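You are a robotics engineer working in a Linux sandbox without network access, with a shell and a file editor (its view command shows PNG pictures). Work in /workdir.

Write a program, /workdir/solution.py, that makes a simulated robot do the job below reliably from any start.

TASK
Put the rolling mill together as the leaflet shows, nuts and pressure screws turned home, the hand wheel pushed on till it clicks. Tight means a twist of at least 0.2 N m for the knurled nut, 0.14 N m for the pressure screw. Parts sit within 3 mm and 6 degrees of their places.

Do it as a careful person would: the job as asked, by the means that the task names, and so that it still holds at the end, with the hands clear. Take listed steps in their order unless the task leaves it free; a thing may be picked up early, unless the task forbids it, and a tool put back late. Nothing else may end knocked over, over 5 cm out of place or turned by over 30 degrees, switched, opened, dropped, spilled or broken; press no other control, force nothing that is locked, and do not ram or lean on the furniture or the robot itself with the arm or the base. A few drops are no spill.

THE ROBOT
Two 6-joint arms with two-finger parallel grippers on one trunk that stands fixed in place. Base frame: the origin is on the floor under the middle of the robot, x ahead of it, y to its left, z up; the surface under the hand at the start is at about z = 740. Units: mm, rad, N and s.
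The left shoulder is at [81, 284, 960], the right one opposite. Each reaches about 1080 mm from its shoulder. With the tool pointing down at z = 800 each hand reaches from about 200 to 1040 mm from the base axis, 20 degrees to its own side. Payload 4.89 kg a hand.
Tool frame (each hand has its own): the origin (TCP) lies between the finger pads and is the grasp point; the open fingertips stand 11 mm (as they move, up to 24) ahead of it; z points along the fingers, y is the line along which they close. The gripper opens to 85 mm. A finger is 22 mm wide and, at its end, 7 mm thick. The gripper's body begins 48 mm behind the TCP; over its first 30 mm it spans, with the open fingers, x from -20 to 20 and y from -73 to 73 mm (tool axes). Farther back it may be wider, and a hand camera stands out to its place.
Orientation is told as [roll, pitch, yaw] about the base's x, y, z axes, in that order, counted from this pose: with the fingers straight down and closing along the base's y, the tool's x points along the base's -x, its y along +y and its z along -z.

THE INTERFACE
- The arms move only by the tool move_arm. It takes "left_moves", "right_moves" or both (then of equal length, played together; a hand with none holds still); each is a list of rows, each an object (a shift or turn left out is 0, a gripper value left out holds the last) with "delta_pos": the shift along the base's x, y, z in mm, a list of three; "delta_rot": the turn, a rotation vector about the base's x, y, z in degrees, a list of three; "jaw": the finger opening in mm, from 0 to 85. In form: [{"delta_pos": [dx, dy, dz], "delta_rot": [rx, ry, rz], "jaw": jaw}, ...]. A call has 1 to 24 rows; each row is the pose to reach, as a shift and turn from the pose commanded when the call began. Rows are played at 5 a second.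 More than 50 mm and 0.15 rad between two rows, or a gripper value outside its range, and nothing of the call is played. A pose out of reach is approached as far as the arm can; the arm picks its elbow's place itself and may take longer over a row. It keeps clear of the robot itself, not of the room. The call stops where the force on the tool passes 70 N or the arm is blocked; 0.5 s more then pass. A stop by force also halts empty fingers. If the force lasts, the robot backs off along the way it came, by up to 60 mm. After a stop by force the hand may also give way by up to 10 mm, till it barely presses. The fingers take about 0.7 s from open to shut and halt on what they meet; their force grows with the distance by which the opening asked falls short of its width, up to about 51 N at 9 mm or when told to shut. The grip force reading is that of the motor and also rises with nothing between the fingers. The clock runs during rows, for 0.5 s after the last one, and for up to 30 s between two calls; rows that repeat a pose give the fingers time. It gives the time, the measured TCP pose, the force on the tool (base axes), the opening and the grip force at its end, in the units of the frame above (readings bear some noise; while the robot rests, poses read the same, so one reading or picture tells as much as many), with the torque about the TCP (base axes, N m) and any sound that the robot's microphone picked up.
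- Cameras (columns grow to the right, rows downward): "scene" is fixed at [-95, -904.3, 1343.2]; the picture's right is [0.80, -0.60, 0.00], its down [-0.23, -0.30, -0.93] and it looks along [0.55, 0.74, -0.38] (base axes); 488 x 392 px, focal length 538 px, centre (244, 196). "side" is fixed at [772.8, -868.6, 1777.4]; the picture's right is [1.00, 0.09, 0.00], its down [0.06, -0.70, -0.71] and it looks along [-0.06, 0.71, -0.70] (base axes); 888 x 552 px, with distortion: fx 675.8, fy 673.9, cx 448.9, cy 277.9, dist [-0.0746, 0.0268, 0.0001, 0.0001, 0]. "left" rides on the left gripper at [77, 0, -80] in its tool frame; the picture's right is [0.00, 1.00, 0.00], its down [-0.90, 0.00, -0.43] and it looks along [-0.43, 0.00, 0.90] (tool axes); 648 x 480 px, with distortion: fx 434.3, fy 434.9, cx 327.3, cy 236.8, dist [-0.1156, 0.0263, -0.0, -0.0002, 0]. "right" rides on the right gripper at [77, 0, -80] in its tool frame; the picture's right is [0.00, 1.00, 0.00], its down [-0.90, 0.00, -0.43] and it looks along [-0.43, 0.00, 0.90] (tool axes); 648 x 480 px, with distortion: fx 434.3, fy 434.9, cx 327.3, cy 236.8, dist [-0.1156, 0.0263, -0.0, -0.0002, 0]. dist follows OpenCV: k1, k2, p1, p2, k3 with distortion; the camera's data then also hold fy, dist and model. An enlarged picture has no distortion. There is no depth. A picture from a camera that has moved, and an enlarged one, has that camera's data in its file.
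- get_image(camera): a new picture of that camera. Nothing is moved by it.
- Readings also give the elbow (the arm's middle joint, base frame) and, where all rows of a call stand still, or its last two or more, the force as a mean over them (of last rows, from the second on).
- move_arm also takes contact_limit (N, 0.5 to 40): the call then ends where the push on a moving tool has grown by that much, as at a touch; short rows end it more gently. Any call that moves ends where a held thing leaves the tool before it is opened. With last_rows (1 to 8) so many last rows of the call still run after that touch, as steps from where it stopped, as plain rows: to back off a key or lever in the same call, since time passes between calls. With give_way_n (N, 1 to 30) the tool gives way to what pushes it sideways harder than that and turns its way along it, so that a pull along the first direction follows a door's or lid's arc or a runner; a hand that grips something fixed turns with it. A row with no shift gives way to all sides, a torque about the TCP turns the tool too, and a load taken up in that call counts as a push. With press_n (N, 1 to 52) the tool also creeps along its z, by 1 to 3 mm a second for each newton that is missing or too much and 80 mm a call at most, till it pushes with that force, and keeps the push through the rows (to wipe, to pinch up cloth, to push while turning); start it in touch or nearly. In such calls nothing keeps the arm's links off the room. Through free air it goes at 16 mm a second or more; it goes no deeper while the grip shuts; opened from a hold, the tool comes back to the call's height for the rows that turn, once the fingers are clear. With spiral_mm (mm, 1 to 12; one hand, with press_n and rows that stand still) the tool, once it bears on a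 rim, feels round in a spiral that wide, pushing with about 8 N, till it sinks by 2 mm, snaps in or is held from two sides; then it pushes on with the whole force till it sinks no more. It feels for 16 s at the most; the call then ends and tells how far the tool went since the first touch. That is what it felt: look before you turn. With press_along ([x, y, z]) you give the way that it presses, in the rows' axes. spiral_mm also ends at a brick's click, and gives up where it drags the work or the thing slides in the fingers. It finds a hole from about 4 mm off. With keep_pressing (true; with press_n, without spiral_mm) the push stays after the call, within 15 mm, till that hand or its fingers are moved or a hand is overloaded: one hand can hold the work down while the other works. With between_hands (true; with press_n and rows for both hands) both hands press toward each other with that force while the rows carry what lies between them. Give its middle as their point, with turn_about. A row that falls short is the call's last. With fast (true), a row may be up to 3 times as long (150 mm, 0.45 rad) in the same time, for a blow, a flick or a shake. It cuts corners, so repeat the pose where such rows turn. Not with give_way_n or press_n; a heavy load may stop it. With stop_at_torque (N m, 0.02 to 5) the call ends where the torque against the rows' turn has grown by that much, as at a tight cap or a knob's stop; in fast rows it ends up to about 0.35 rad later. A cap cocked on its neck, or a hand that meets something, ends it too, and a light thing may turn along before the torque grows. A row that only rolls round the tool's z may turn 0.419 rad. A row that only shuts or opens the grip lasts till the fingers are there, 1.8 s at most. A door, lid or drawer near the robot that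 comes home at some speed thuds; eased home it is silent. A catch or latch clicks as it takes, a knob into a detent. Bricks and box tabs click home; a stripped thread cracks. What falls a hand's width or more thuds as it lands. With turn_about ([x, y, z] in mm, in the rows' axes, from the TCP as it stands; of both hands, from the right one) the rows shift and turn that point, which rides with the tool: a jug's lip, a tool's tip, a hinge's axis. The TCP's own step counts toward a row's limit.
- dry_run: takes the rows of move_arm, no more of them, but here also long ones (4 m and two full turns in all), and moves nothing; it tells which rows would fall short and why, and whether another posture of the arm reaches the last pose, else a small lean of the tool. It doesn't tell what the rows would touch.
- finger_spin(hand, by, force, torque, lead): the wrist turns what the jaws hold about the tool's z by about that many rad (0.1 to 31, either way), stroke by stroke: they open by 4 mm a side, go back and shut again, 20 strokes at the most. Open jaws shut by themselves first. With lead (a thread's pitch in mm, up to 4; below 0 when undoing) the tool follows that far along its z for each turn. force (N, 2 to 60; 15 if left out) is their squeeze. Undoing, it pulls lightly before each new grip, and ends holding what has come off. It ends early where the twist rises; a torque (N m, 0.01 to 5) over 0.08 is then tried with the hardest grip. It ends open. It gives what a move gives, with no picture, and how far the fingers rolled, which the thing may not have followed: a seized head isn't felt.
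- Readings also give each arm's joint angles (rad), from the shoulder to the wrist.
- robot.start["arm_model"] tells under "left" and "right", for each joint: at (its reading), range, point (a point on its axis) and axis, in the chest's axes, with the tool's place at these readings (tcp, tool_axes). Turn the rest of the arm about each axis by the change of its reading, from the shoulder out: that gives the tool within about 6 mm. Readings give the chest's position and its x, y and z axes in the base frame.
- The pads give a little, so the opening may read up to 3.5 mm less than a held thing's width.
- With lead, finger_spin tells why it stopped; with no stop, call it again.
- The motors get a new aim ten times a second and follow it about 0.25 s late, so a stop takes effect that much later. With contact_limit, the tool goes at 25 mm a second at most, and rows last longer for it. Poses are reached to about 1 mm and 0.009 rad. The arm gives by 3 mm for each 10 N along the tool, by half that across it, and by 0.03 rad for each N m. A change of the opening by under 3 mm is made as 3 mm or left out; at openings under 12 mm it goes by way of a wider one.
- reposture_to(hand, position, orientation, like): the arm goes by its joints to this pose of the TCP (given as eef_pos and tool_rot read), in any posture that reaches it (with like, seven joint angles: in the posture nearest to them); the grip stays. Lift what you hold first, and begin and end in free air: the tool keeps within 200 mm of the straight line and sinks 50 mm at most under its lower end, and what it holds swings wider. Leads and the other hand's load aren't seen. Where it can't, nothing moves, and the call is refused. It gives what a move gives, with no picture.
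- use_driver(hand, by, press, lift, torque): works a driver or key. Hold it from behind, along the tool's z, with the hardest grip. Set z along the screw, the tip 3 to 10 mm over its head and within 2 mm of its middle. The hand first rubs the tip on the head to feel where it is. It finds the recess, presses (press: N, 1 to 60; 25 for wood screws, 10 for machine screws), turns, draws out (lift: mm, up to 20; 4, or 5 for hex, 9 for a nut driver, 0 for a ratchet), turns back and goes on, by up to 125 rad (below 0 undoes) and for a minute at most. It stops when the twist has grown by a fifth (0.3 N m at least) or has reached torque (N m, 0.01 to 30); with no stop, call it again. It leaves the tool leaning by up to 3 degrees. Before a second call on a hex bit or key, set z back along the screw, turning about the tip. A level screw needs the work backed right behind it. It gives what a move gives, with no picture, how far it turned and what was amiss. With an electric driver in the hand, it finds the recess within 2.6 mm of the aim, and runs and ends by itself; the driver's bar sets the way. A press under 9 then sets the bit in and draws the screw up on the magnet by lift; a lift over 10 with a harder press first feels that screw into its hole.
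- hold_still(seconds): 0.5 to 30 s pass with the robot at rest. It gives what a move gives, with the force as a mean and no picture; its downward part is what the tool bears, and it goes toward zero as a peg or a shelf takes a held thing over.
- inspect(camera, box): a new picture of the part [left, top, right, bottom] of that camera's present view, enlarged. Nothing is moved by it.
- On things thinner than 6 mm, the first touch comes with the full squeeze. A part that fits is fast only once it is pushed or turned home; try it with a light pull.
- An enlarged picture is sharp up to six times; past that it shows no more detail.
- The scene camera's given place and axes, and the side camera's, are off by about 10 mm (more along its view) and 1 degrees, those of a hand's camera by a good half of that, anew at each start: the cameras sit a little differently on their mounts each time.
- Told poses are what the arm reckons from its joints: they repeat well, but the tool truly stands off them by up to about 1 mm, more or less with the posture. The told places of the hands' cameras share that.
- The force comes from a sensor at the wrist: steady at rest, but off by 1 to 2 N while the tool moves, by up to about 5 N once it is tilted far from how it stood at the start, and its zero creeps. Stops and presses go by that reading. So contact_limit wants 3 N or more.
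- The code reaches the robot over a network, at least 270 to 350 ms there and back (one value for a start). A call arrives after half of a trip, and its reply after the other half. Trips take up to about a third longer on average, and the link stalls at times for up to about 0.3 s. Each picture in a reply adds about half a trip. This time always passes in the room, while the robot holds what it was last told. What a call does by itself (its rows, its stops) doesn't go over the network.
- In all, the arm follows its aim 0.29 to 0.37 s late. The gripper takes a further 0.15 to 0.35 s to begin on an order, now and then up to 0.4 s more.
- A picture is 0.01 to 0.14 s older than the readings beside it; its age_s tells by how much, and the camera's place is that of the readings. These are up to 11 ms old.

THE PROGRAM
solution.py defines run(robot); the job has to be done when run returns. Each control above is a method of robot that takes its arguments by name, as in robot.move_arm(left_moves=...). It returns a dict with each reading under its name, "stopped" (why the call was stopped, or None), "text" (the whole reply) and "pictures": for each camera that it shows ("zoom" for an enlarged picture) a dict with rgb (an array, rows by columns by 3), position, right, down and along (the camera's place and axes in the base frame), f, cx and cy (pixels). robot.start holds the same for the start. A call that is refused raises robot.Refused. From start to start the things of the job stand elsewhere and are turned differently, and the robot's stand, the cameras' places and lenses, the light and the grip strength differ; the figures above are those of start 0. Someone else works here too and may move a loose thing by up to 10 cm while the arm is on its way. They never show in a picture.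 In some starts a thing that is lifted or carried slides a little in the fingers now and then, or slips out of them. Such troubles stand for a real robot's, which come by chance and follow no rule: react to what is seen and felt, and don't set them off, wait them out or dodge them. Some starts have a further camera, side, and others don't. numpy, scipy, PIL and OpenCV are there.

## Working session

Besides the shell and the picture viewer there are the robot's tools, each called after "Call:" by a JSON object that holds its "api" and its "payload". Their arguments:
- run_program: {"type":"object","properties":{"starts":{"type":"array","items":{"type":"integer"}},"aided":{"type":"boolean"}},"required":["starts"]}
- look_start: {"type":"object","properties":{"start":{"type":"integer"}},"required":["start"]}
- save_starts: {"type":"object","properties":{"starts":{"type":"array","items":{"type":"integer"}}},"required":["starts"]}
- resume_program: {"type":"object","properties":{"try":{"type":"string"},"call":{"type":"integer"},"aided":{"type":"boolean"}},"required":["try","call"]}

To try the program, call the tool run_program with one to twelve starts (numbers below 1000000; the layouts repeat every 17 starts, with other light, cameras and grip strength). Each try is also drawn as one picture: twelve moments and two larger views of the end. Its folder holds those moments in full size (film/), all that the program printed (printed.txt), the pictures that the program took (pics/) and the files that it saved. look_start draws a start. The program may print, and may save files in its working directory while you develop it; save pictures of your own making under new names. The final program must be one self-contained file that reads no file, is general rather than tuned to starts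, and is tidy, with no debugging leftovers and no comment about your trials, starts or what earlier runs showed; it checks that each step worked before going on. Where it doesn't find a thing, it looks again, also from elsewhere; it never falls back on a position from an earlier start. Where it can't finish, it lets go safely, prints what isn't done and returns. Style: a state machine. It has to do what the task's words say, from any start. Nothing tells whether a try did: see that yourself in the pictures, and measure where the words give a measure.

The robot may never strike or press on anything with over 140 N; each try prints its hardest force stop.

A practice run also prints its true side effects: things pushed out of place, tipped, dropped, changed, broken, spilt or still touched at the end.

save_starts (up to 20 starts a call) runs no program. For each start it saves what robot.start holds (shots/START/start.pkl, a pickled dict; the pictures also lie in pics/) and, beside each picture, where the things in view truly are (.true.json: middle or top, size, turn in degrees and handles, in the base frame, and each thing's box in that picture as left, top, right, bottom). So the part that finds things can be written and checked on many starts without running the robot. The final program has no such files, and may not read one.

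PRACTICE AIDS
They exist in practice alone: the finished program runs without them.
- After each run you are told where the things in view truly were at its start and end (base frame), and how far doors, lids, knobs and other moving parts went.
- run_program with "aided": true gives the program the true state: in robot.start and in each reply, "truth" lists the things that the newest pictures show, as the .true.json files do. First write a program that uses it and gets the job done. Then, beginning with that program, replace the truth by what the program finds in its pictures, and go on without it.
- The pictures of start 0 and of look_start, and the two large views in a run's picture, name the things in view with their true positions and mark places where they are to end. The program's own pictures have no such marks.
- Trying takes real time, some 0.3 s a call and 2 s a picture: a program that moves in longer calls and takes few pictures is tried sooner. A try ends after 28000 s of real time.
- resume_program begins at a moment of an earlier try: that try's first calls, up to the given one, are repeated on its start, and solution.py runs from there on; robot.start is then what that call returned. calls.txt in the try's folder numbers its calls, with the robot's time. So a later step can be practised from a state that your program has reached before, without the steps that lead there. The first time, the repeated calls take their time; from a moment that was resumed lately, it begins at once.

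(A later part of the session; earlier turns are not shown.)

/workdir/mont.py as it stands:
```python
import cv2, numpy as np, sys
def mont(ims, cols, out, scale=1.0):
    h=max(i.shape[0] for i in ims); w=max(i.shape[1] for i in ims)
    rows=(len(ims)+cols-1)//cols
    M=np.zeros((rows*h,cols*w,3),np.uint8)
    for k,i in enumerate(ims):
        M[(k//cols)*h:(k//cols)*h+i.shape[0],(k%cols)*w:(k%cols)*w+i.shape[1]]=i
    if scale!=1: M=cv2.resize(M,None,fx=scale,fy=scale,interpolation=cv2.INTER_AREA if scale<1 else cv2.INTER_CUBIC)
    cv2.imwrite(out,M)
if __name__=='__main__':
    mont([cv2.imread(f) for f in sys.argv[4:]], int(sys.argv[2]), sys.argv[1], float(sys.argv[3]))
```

```bash
cd /workdir; cat > exlib.py <<'EOF'
import numpy as np, cv2, pickle, time
from scipy.spatial.transform import Rotation as Rot
R0=np.diag([-1.,1,-1])
def toolR(rpy): return Rot.from_euler('xyz',rpy).as_matrix()@R0
def RD(r=0,p=0,y=0): return toolR(np.radians([r,p,y]))
class B:
    def __init__(s,robot):
        s.r=robot; s.last=robot.start; s.n=0
    def pos(s,h): return np.array(s.last[h+'_eef_pos'],float)
    def rot(s,h): return toolR(s.last[h+'_tool_rot'])
    def up(s,r):
        if 'left_eef_pos' in r or 'right_eef_pos' in r: s.last={**s.last,**r}
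        return r
    def go(s,h,p=None,R=None,jaw=None,step=45,**kw):
        while True:
            p0,Rc=s.pos(h),s.rot(h)
            pt=p0 if p is None else np.array(p,float); Rt=Rc if R is None else R
            d=pt-p0; rv=Rot.from_matrix(Rt@Rc.T).as_rotvec()
            n=max(1,int(np.ceil(max(np.linalg.norm(d)/step,np.linalg.norm(rv)/0.14))))
            m=min(n,24)
            rows=[dict(delta_pos=list(map(float,d*k/n)),delta_rot=list(map(float,np.degrees(rv)*k/n))) for k in range(1,m+1)]
            if jaw is not None:
                for r in rows: r['jaw']=float(jaw)
            r=s.up(s.r.move_arm(**{h+'_moves':rows},**kw))
            if r['stopped'] or m==n: return r
    def snap(s,cam,name,box=None):
        r=s.r.get_image(camera=cam) if box is None else s.r.inspect(camera=cam,box=box)
        p=r['pictures'][cam if box is None else 'zoom']
        pickle.dump(dict(p,truth=r.get('truth'),state={k:v for k,v in s.last.items() if k not in('pictures','text','truth','arm_model')}),open(name+'.pkl','wb'))
        cv2.imwrite(name+'.png',p['rgb'][...,::-1])
        return r
EOF
cat exlib.py > solution.py; cat >> solution.py <<'EOF'
def run(robot):
    b=B(robot)
    r=b.go('right',[600,0,1080],RD())
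    print(r['text']); print(r.keys(), r['pictures'].keys())
    r=b.snap('right','a0'); print(r['text'], r.keys())
    r=b.go('right',[800,80,1040],RD(0,-25,0))
    print(r['text'])
    b.snap('right','a1')
    for i,(x,y) in enumerate([(x,y) for y in (60,180,300) for x in (0,160,320,480)]):
        r=b.snap('right',f'z{i}',[x,y,x+168,y+140])
    print(r['text'], {k:v for k,v in r['pictures']['zoom'].items() if k!='rgb'})
EOF
```

```text
(no output)
```

Call:
{"api": "run_program", "payload": {"starts": [0], "aided": true}}

```text
start 0: the program ran to its end; ended at 11 s after 16 calls; force stops 0; side effects: none; picture: runs/002_start0/film.png
truly, at the start (base frame, mm): saddle bearing middle [531.0, 238.0, 750.0], turned -106.0 degrees; saddle bearing middle [516.0, 298.0, 750.0], turned -116.0 degrees; double bearing middle [611.0, 347.0, 760.0], turned -81.0 degrees; double bearing middle [897.0, 327.0, 760.0], turned 12.0 degrees; arch bearing middle [838.0, 159.0, 756.0], turned -93.0 degrees; arch bearing middle [704.0, 203.0, 756.0], turned -90.0 degrees; long roller middle [707.0, -240.0, 768.0], turned 0.0 degrees; short roller middle [793.0, -224.0, 768.0], turned -180.0 degrees; bridge plate middle [685.0, 421.0, 746.0], turned -18.0 degrees; bridge plate middle [516.0, 395.0, 746.0], turned 164.0 degrees; feed table middle [506.0, 141.0, 756.0], turned -46.0 degrees; feed table middle [548.0, -20.0, 756.0], turned 142.0 degrees; gear guard middle [841.0, 441.0, 799.0], turned 134.0 degrees; knurled nut middle [477.0, -107.0, 747.0], turned -65.0 degrees; knurled nut middle [871.0, -28.0, 747.0], turned -56.0 degrees; knurled nut middle [617.0, 289.0, 747.0], turned 4.0 degrees
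truly, at the end (base frame, mm): saddle bearing middle [531.0, 238.0, 750.0], turned -106.0 degrees; saddle bearing middle [516.0, 298.0, 750.0], turned -116.0 degrees; double bearing middle [611.0, 347.0, 760.0], turned -81.0 degrees; double bearing middle [897.0, 327.0, 760.0], turned 12.0 degrees; arch bearing middle [838.0, 159.0, 756.0], turned -93.0 degrees; arch bearing middle [704.0, 203.0, 756.0], turned -90.0 degrees; long roller middle [707.0, -240.0, 768.0], turned 0.0 degrees; short roller middle [793.0, -224.0, 768.0], turned -180.0 degrees; bridge plate middle [685.0, 421.0, 746.0], turned -18.0 degrees; bridge plate middle [516.0, 395.0, 746.0], turned 164.0 degrees; feed table middle [506.0, 141.0, 756.0], turned -46.0 degrees; feed table middle [548.0, -20.0, 756.0], turned 142.0 degrees; gear guard middle [841.0, 441.0, 799.0], turned 134.0 degrees; knurled nut middle [477.0, -107.0, 747.0], turned -65.0 degrees; knurled nut middle [871.0, -28.0, 747.0], turned -56.0 degrees; knurled nut middle [617.0, 289.0, 747.0], turned 4.0 degrees
clock: 2.3
left_eef_pos: [442.1, 344.4, 1087.2]
left_tool_rot: [0.0, 0.0, 0.0]
left_ft_force: [0.4, 0.1, 0.1]
left_wrist_torque: [-0.02, 0.07, -0.01]
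left_grip_width: 85.1
left_gripper_force: 0.1
left_joint angles: [-0.155, -0.297, 0.0, 1.962, 1.665, 1.571, -0.155]
left_elbow: [-61.9, 394.1, 1365.9]
right_eef_pos: [600.9, -0.5, 1080.0]
right_tool_rot: [0.003, -0.002, 0.0]
right_ft_force: [-0.5, -0.3, 0.4]
right_wrist_torque: [0.03, -0.07, 0.01]
right_grip_width: 85.1
right_gripper_force: 0.0
right_joint angles: [0.463, 0.436, 0.0, 1.196, 1.632, 1.569, 0.461]
right_elbow: [217.1, -334.1, 1344.9]
right joints allow a turn about the tool's z of: [2.443, -3.491]
chest position: [-0.1, -0.2, 960.2]
chest axes: [[1.0, 0.0, 0.0], [0.0, 1.0, 0.0], [0.0, 0.0, 1.0]]
dict_keys(['stopped', 'text', 'clock', 'left_eef_pos', 'left_tool_rot', 'left_ft_force', 'left_wrist_torque', 'left_grip_width', 'left_gripper_force', 'left_joint angles', 'left_elbow', 'right_eef_pos', 'right_tool_rot', 'right_ft_force', 'right_wrist_torque', 'right_grip_width', 'right_gripper_force', 'right_joint angles', 'right_elbow', "right joints allow a turn about the tool's z of", 'chest position', 'chest axes', 'truth', 'pictures']) dict_keys([])
taken dict_keys(['stopped', 'text', 'taken', 'truth', 'pictures'])
clock: 4.9
left_eef_pos: [442.2, 344.5, 1087.2]
left_tool_rot: [0.0, 0.0, 0.0]
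left_ft_force: [0.4, -0.3, 0.7]
left_wrist_torque: [0.04, 0.05, 0.0]
left_grip_width: 85.1
left_gripper_force: 0.0
left_joint angles: [-0.155, -0.297, 0.0, 1.962, 1.665, 1.571, -0.157]
left_elbow: [-61.9, 394.1, 1365.9]
right_eef_pos: [799.5, 79.6, 1040.0]
right_tool_rot: [-0.004, -0.433, -0.002]
right_ft_force: [-0.6, -0.5, 1.0]
right_wrist_torque: [0.06, 0.0, 0.04]
right_grip_width: 85.1
right_gripper_force: 0.0
right_joint angles: [0.499, 0.838, 0.0, 0.789, 2.009, 1.777, 0.463]
right_elbow: [334.0, -263.0, 1244.0]
right joints allow a turn about the tool's z of: [2.443, -3.491]
chest position: [-0.0, -0.3, 960.2]
chest axes: [[1.0, 0.0001, 0.0], [-0.0001, 1.0, 0.0001], [0.0, -0.0001, 1.0]]
3.06 times; it has an f, cx and cy of its own {'position': array([ 695.6,   81.4, 1079.3]), 'right': array([ 0.0047,  1.    , -0.0018]), 'down': array([ 0.6367, -0.0016,  0.7711]), 'along': array([ 0.771 , -0.0047, -0.6367]), 'f': 1328.8, 'cx': -449.1, 'cy': -196.4, 'age_s': 0.042}
```

```bash
cd /workdir; ls -R runs/002_start0 | head -80; cat runs/002_start0/calls.txt
```

```text
runs/002_start0:
a0.pkl
a0.png
a1.pkl
a1.png
calls.txt
film
film.png
pics
printed.txt
solution.py
z0.pkl
z0.png
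z1.pkl
z1.png
z10.pkl
z10.png
z11.pkl
z11.png
z2.pkl
z2.png
z3.pkl
z3.png
z4.pkl
z4.png
z5.pkl
z5.png
z6.pkl
z6.png
z7.pkl
z7.png
z8.pkl
z8.png
z9.pkl
z9.png

runs/002_start0/film:
00_0s.png
01_0s.png
02_5s.png
03_5s.png
04_5s.png
05_5s.png
06_11s.png
07_11s.png
08_11s.png
09_11s.png
10_11s.png
11_11s.png

runs/002_start0/pics:
000_left.json
000_left.png
000_right.json
000_right.png
000_scene.json
000_scene.png
000_side.json
000_side.png
002_right.json
002_right.png
004_right.json
004_right.png
006_zoom.json
006_zoom.png
007_zoom.json
007_zoom.png
008_zoom.json
008_zoom.png
009_zoom.json
009_zoom.png
010_zoom.json
010_zoom.png
011_zoom.json
011_zoom.png
012_zoom.json
012_zoom.png
013_zoom.json
013_zoom.png
014_zoom.json
1 2.3 s move_arm
2 2.6 s get_image
3 4.9 s move_arm
4 5.2 s get_image
5 5.7 s inspect
6 6.2 s inspect
7 6.7 s inspect
8 7.2 s inspect
9 7.6 s inspect
10 8.2 s inspect
11 8.7 s inspect
12 9.2 s inspect
13 9.7 s inspect
14 10.2 s inspect
15 10.7 s inspect
16 11.1 s inspect
```

View /workdir/runs/002_start0/film.png

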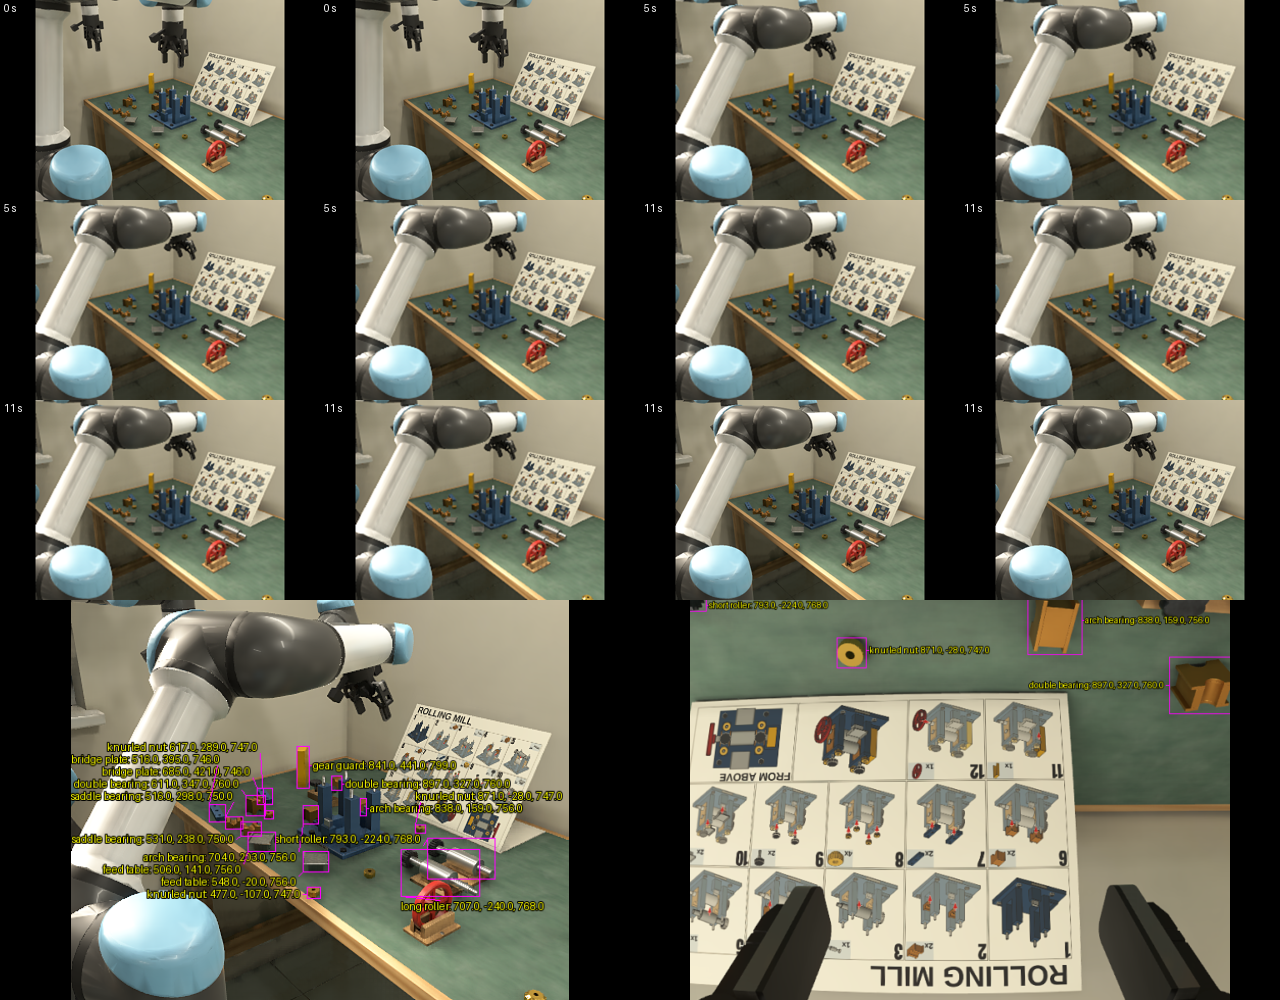

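```bash
cd /workdir; cat exlib.py > solution.py; cat >> solution.py <<'EOF'
def run(robot):
    b=B(robot)
    r=b.go('right',[600,0,1080],RD())
    r=b.go('right',[800,-5,1060],RD(0,-42,0))
    b.snap('right','a1')
    for i,(x,y) in enumerate([(x,y) for y in (20,120,220) for x in (80,200,320,440)]):
        r=b.snap('right',f'z{i}',[x,y,x+140,y+120])
EOF
```

```text
(no output)
```

Call:
{"api": "run_program", "payload": {"starts": [0], "aided": true}}

```text
start 0: the program ran to its end; ended at 12 s after 15 calls; force stops 0; side effects: none; picture: runs/003_start0/film.png
truly, at the start (base frame, mm): saddle bearing middle [531.0, 238.0, 750.0], turned -106.0 degrees; saddle bearing middle [516.0, 298.0, 750.0], turned -116.0 degrees; double bearing middle [611.0, 347.0, 760.0], turned -81.0 degrees; double bearing middle [897.0, 327.0, 760.0], turned 12.0 degrees; arch bearing middle [838.0, 159.0, 756.0], turned -93.0 degrees; arch bearing middle [704.0, 203.0, 756.0], turned -90.0 degrees; long roller middle [707.0, -240.0, 768.0], turned 0.0 degrees; short roller middle [793.0, -224.0, 768.0], turned -180.0 degrees; bridge plate middle [685.0, 421.0, 746.0], turned -18.0 degrees; bridge plate middle [516.0, 395.0, 746.0], turned 164.0 degrees; feed table middle [506.0, 141.0, 756.0], turned -46.0 degrees; feed table middle [548.0, -20.0, 756.0], turned 142.0 degrees; gear guard middle [841.0, 441.0, 799.0], turned 134.0 degrees; knurled nut middle [477.0, -107.0, 747.0], turned -65.0 degrees; knurled nut middle [871.0, -28.0, 747.0], turned -56.0 degrees; knurled nut middle [617.0, 289.0, 747.0], turned 4.0 degrees
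truly, at the end (base frame, mm): saddle bearing middle [531.0, 238.0, 750.0], turned -106.0 degrees; saddle bearing middle [516.0, 298.0, 750.0], turned -116.0 degrees; double bearing middle [611.0, 347.0, 760.0], turned -81.0 degrees; double bearing middle [897.0, 327.0, 760.0], turned 12.0 degrees; arch bearing middle [838.0, 159.0, 756.0], turned -93.0 degrees; arch bearing middle [704.0, 203.0, 756.0], turned -90.0 degrees; long roller middle [707.0, -240.0, 768.0], turned 0.0 degrees; short roller middle [793.0, -224.0, 768.0], turned -180.0 degrees; bridge plate middle [685.0, 421.0, 746.0], turned -18.0 degrees; bridge plate middle [516.0, 395.0, 746.0], turned 164.0 degrees; feed table middle [506.0, 141.0, 756.0], turned -46.0 degrees; feed table middle [548.0, -20.0, 756.0], turned 142.0 degrees; gear guard middle [841.0, 441.0, 799.0], turned 134.0 degrees; knurled nut middle [477.0, -107.0, 747.0], turned -65.0 degrees; knurled nut middle [871.0, -28.0, 747.0], turned -56.0 degrees; knurled nut middle [617.0, 289.0, 747.0], turned 4.0 degrees
```

```bash
cd /workdir; cat > leaf.py <<'EOF'
import cv2,pickle,numpy as np
d='runs/003_start0/'
a=pickle.load(open(d+'a1.pkl','rb'))
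S=3.2
M=np.zeros((int(480*S),int(648*S),3),np.uint8)
for i in range(12):
    z=pickle.load(open(d+f'z{i}.pkl','rb'))
    k=a['f']*S/z['f']
    A=np.array([[k,0,324*S-k*z['cx']],[0,k,240*S-k*z['cy']]])
    w=cv2.warpAffine(z['rgb'],A,M.shape[1::-1],flags=cv2.INTER_CUBIC); m=cv2.warpAffine(np.ones(z['rgb'].shape[:2],np.uint8),A,M.shape[1::-1],flags=cv2.INTER_NEAREST)
    m=cv2.erode(m,np.ones((5,5)))
    M[m>0]=w[m>0]
    print(z['rgb'].shape,z['f'])
M=M[0:1150,200:1950][::-1,::-1,::-1]
cv2.imwrite('view/leaf.png',M)
EOF
python3 leaf.py
```

```text
(481, 648, 3) 1566.1
(481, 648, 3) 1634.2
(481, 648, 3) 1630.7
(481, 648, 3) 1561.9
(481, 648, 3) 1665.7
(481, 648, 3) 1713.4
(481, 648, 3) 1710.9
(481, 648, 3) 1662.2
(481, 648, 3) 1670.4
(481, 648, 3) 1717.2
(481, 648, 3) 1716.0
(481, 648, 3) 1665.7
```

View /workdir/view/leaf.png

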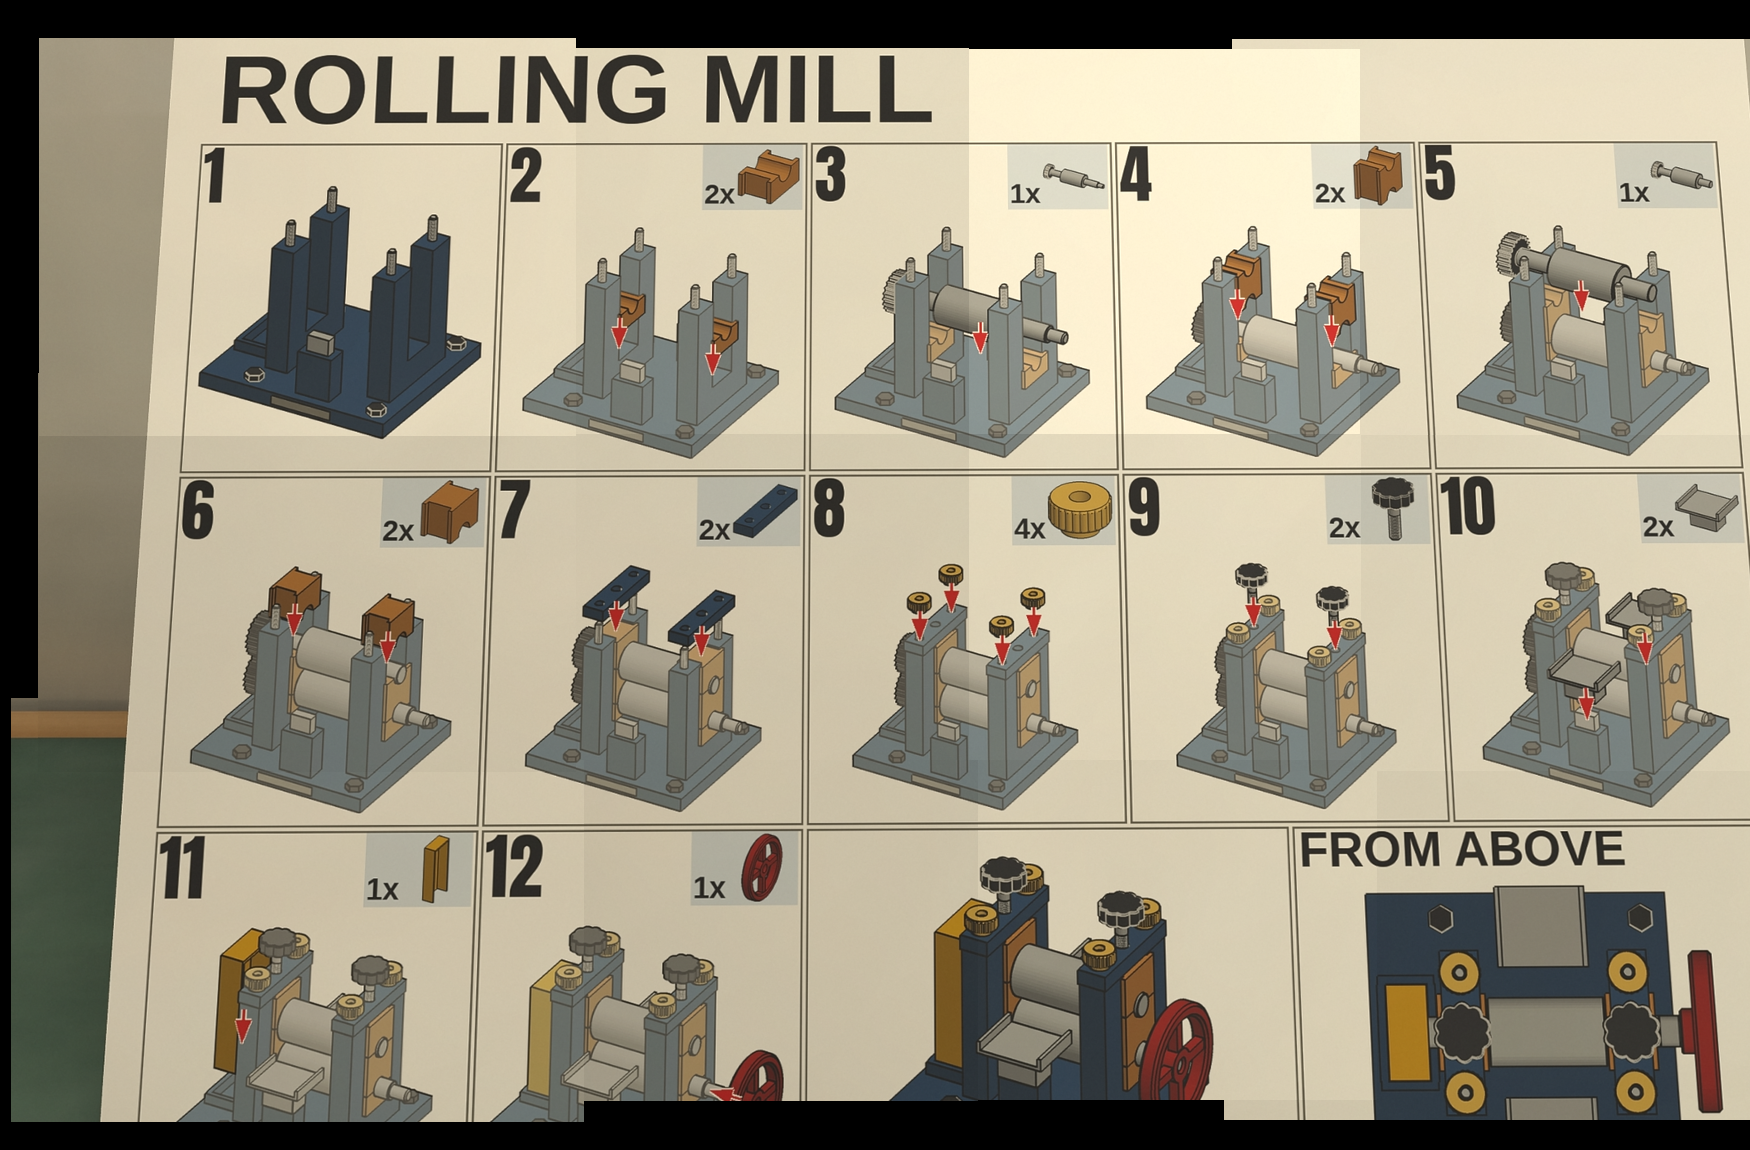

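```bash
cd /workdir; cat >> exlib.py <<'EOF'
CAMP=np.array([77.,0,-80]); CAMA=np.array([-0.43,0,0.903])
def lookpose(target,dist,yaw=0,elev=90):
    """tool pose with camera looking at target from elevation elev (90 = straight down), heading yaw"""
    R=RD(0,25.5-(90-elev),yaw)
    a=R@CAMA
    return np.array(target)-a*dist-R@CAMP,R
def proj(p,X):
    d=np.array(X,float)-p['position']; x=d@p['right']/(d@p['along']); y=d@p['down']/(d@p['along'])
    k=p.get('dist',[0,0]); r2=x*x+y*y; g=1+k[0]*r2+k[1]*r2*r2
    return np.array([p['cx']+p['f']*x*g,p['cy']+p.get('fy',p['f'])*y*g])
def view(b,h,name,target,dist,yaw=0,elev=90,half=None):
    p,R=lookpose(target,dist,yaw,elev)
    r=b.go(h,p,R)
    if r['stopped']: print(name,r['stopped'])
    if half is None: return b.snap(h,name)
    w=434*half/dist
    return b.snap(h,name,[int(327-w*1.35),int(237-w),int(327+w*1.35),int(237+w)])
EOF
cat exlib.py > solution.py; cat >> solution.py <<'EOF'
def run(robot):
    b=B(robot)
    b.go('left',[442,480,1100],RD())
    r=b.go('right',[600,0,1080],RD())
    r=b.go('right',[830,-5,1040],RD(0,-22,0))
    b.snap('right','a1')
    for i,(x,y) in enumerate([(x,y) for y in (90,) for x in (80,200,320,440)]):
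        r=b.snap('right',f'z{i}',[x,y,x+140,y+120])
    F=[750,50,800]
    view(b,'right','f_top',F,330,0,90,110)
    view(b,'right','f_front',F,330,0,45,110)
    view(b,'right','f_right',F,330,80,45,110)
    view(b,'right','f_right2',F,330,45,40,110)
    view(b,'right','rol_top',[750,-240,760],280,0,90,90)
    view(b,'right','rol_front',[750,-240,760],280,0,40,90)
    view(b,'right','rol_side',[750,-240,760],300,80,45,90)
    view(b,'right','wh_top',[570,-350,780],280,0,90,70)
    view(b,'right','wh_a',[570,-350,780],280,70,40,70)
    b.go('right',[570,-300,1050],RD(0,0,0))
    view(b,'right','wh_b',[570,-350,780],280,-70,45,70)
    b.go('right',[500,-400,1080],RD(0,0,0))
    view(b,'left','f_left',F,380,-80,50,110)
    view(b,'left','scr_top',[800,290,770],260,0,90,60)
    view(b,'left','scr_front',[800,290,770],260,0,45,60)
    view(b,'left','g_top',[841,441,820],260,0,90,60)
    view(b,'left','g_a',[841,441,800],300,30,45,80)
    view(b,'left','g_b',[841,441,800],300,-15,45,80)
    view(b,'left','sad_top',[524,268,750],230,0,90,45)
    view(b,'left','sad_a',[524,268,750],230,0,45,45)
    view(b,'left','dbl_top',[611,325,760],230,0,90,40)
    view(b,'left','dbl_a',[611,325,760],230,-40,45,40)
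    view(b,'left','dbl_b',[611,325,760],230,0,40,40)
    view(b,'left','arch_top',[704,203,760],260,0,90,35)
    view(b,'left','arch_a',[704,203,760],260,-30,45,35)
    view(b,'left','br_top',[685,421,750],230,0,90,45)
    view(b,'left','feed_top',[506,141,760],230,0,90,45)
    view(b,'left','feed_a',[506,141,760],230,-40,35,45)
    view(b,'left','feed_b',[506,141,760],230,30,35,45)
EOF
```

```text
(no output)
```

Call:
{"api": "run_program", "payload": {"starts": [0], "aided": true}}

```text
start 0: the program ran to its end; ended at 99 s after 64 calls; force stops 0; side effects: none; picture: runs/004_start0/film.png
truly, at the start (base frame, mm): saddle bearing middle [531.0, 238.0, 750.0], turned -106.0 degrees; saddle bearing middle [516.0, 298.0, 750.0], turned -116.0 degrees; double bearing middle [611.0, 347.0, 760.0], turned -81.0 degrees; double bearing middle [897.0, 327.0, 760.0], turned 12.0 degrees; arch bearing middle [838.0, 159.0, 756.0], turned -93.0 degrees; arch bearing middle [704.0, 203.0, 756.0], turned -90.0 degrees; long roller middle [707.0, -240.0, 768.0], turned 0.0 degrees; short roller middle [793.0, -224.0, 768.0], turned -180.0 degrees; bridge plate middle [685.0, 421.0, 746.0], turned -18.0 degrees; bridge plate middle [516.0, 395.0, 746.0], turned 164.0 degrees; feed table middle [506.0, 141.0, 756.0], turned -46.0 degrees; feed table middle [548.0, -20.0, 756.0], turned 142.0 degrees; gear guard middle [841.0, 441.0, 799.0], turned 134.0 degrees; knurled nut middle [477.0, -107.0, 747.0], turned -65.0 degrees; knurled nut middle [871.0, -28.0, 747.0], turned -56.0 degrees; knurled nut middle [617.0, 289.0, 747.0], turned 4.0 degrees
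truly, at the end (base frame, mm): saddle bearing middle [531.0, 238.0, 750.0], turned -106.0 degrees; saddle bearing middle [516.0, 298.0, 750.0], turned -116.0 degrees; double bearing middle [611.0, 347.0, 760.0], turned -81.0 degrees; double bearing middle [897.0, 327.0, 760.0], turned 12.0 degrees; arch bearing middle [838.0, 159.0, 756.0], turned -93.0 degrees; arch bearing middle [704.0, 203.0, 756.0], turned -90.0 degrees; long roller middle [707.0, -240.0, 768.0], turned 0.0 degrees; short roller middle [793.0, -224.0, 768.0], turned -180.0 degrees; bridge plate middle [685.0, 421.0, 746.0], turned -18.0 degrees; bridge plate middle [516.0, 395.0, 746.0], turned 164.0 degrees; feed table middle [506.0, 141.0, 756.0], turned -46.0 degrees; feed table middle [548.0, -20.0, 756.0], turned 142.0 degrees; gear guard middle [841.0, 441.0, 799.0], turned 134.0 degrees; knurled nut middle [477.0, -107.0, 747.0], turned -65.0 degrees; knurled nut middle [871.0, -28.0, 747.0], turned -56.0 degrees; knurled nut middle [617.0, 289.0, 747.0], turned 4.0 degrees
g_b stopped in row 6 (left hand): the arm was blocked (forearm on something outside); the commanded pose is now the measured one
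```

```bash
cd /workdir; d=runs/004_start0; python3 mont.py view/a.png 2 1 $d/z{0,1,2,3}.png; python3 mont.py view/b.png 2 1.2 $d/f_{top,front,right,left}.png; python3 mont.py view/c.png 3 1 $d/{rol_top,rol_front,rol_side,wh_top,wh_a,wh_b}.png;  python3 mont.py view/d.png 3 1 $d/{scr_top,scr_front,g_top,g_a,sad_top,sad_a}.png; python3 mont.py view/e.png 3 1 $d/{dbl_top,dbl_a,dbl_b,arch_top,arch_a,br_top,feed_top,feed_a,feed_b}.png
```

```text
(no output)
```

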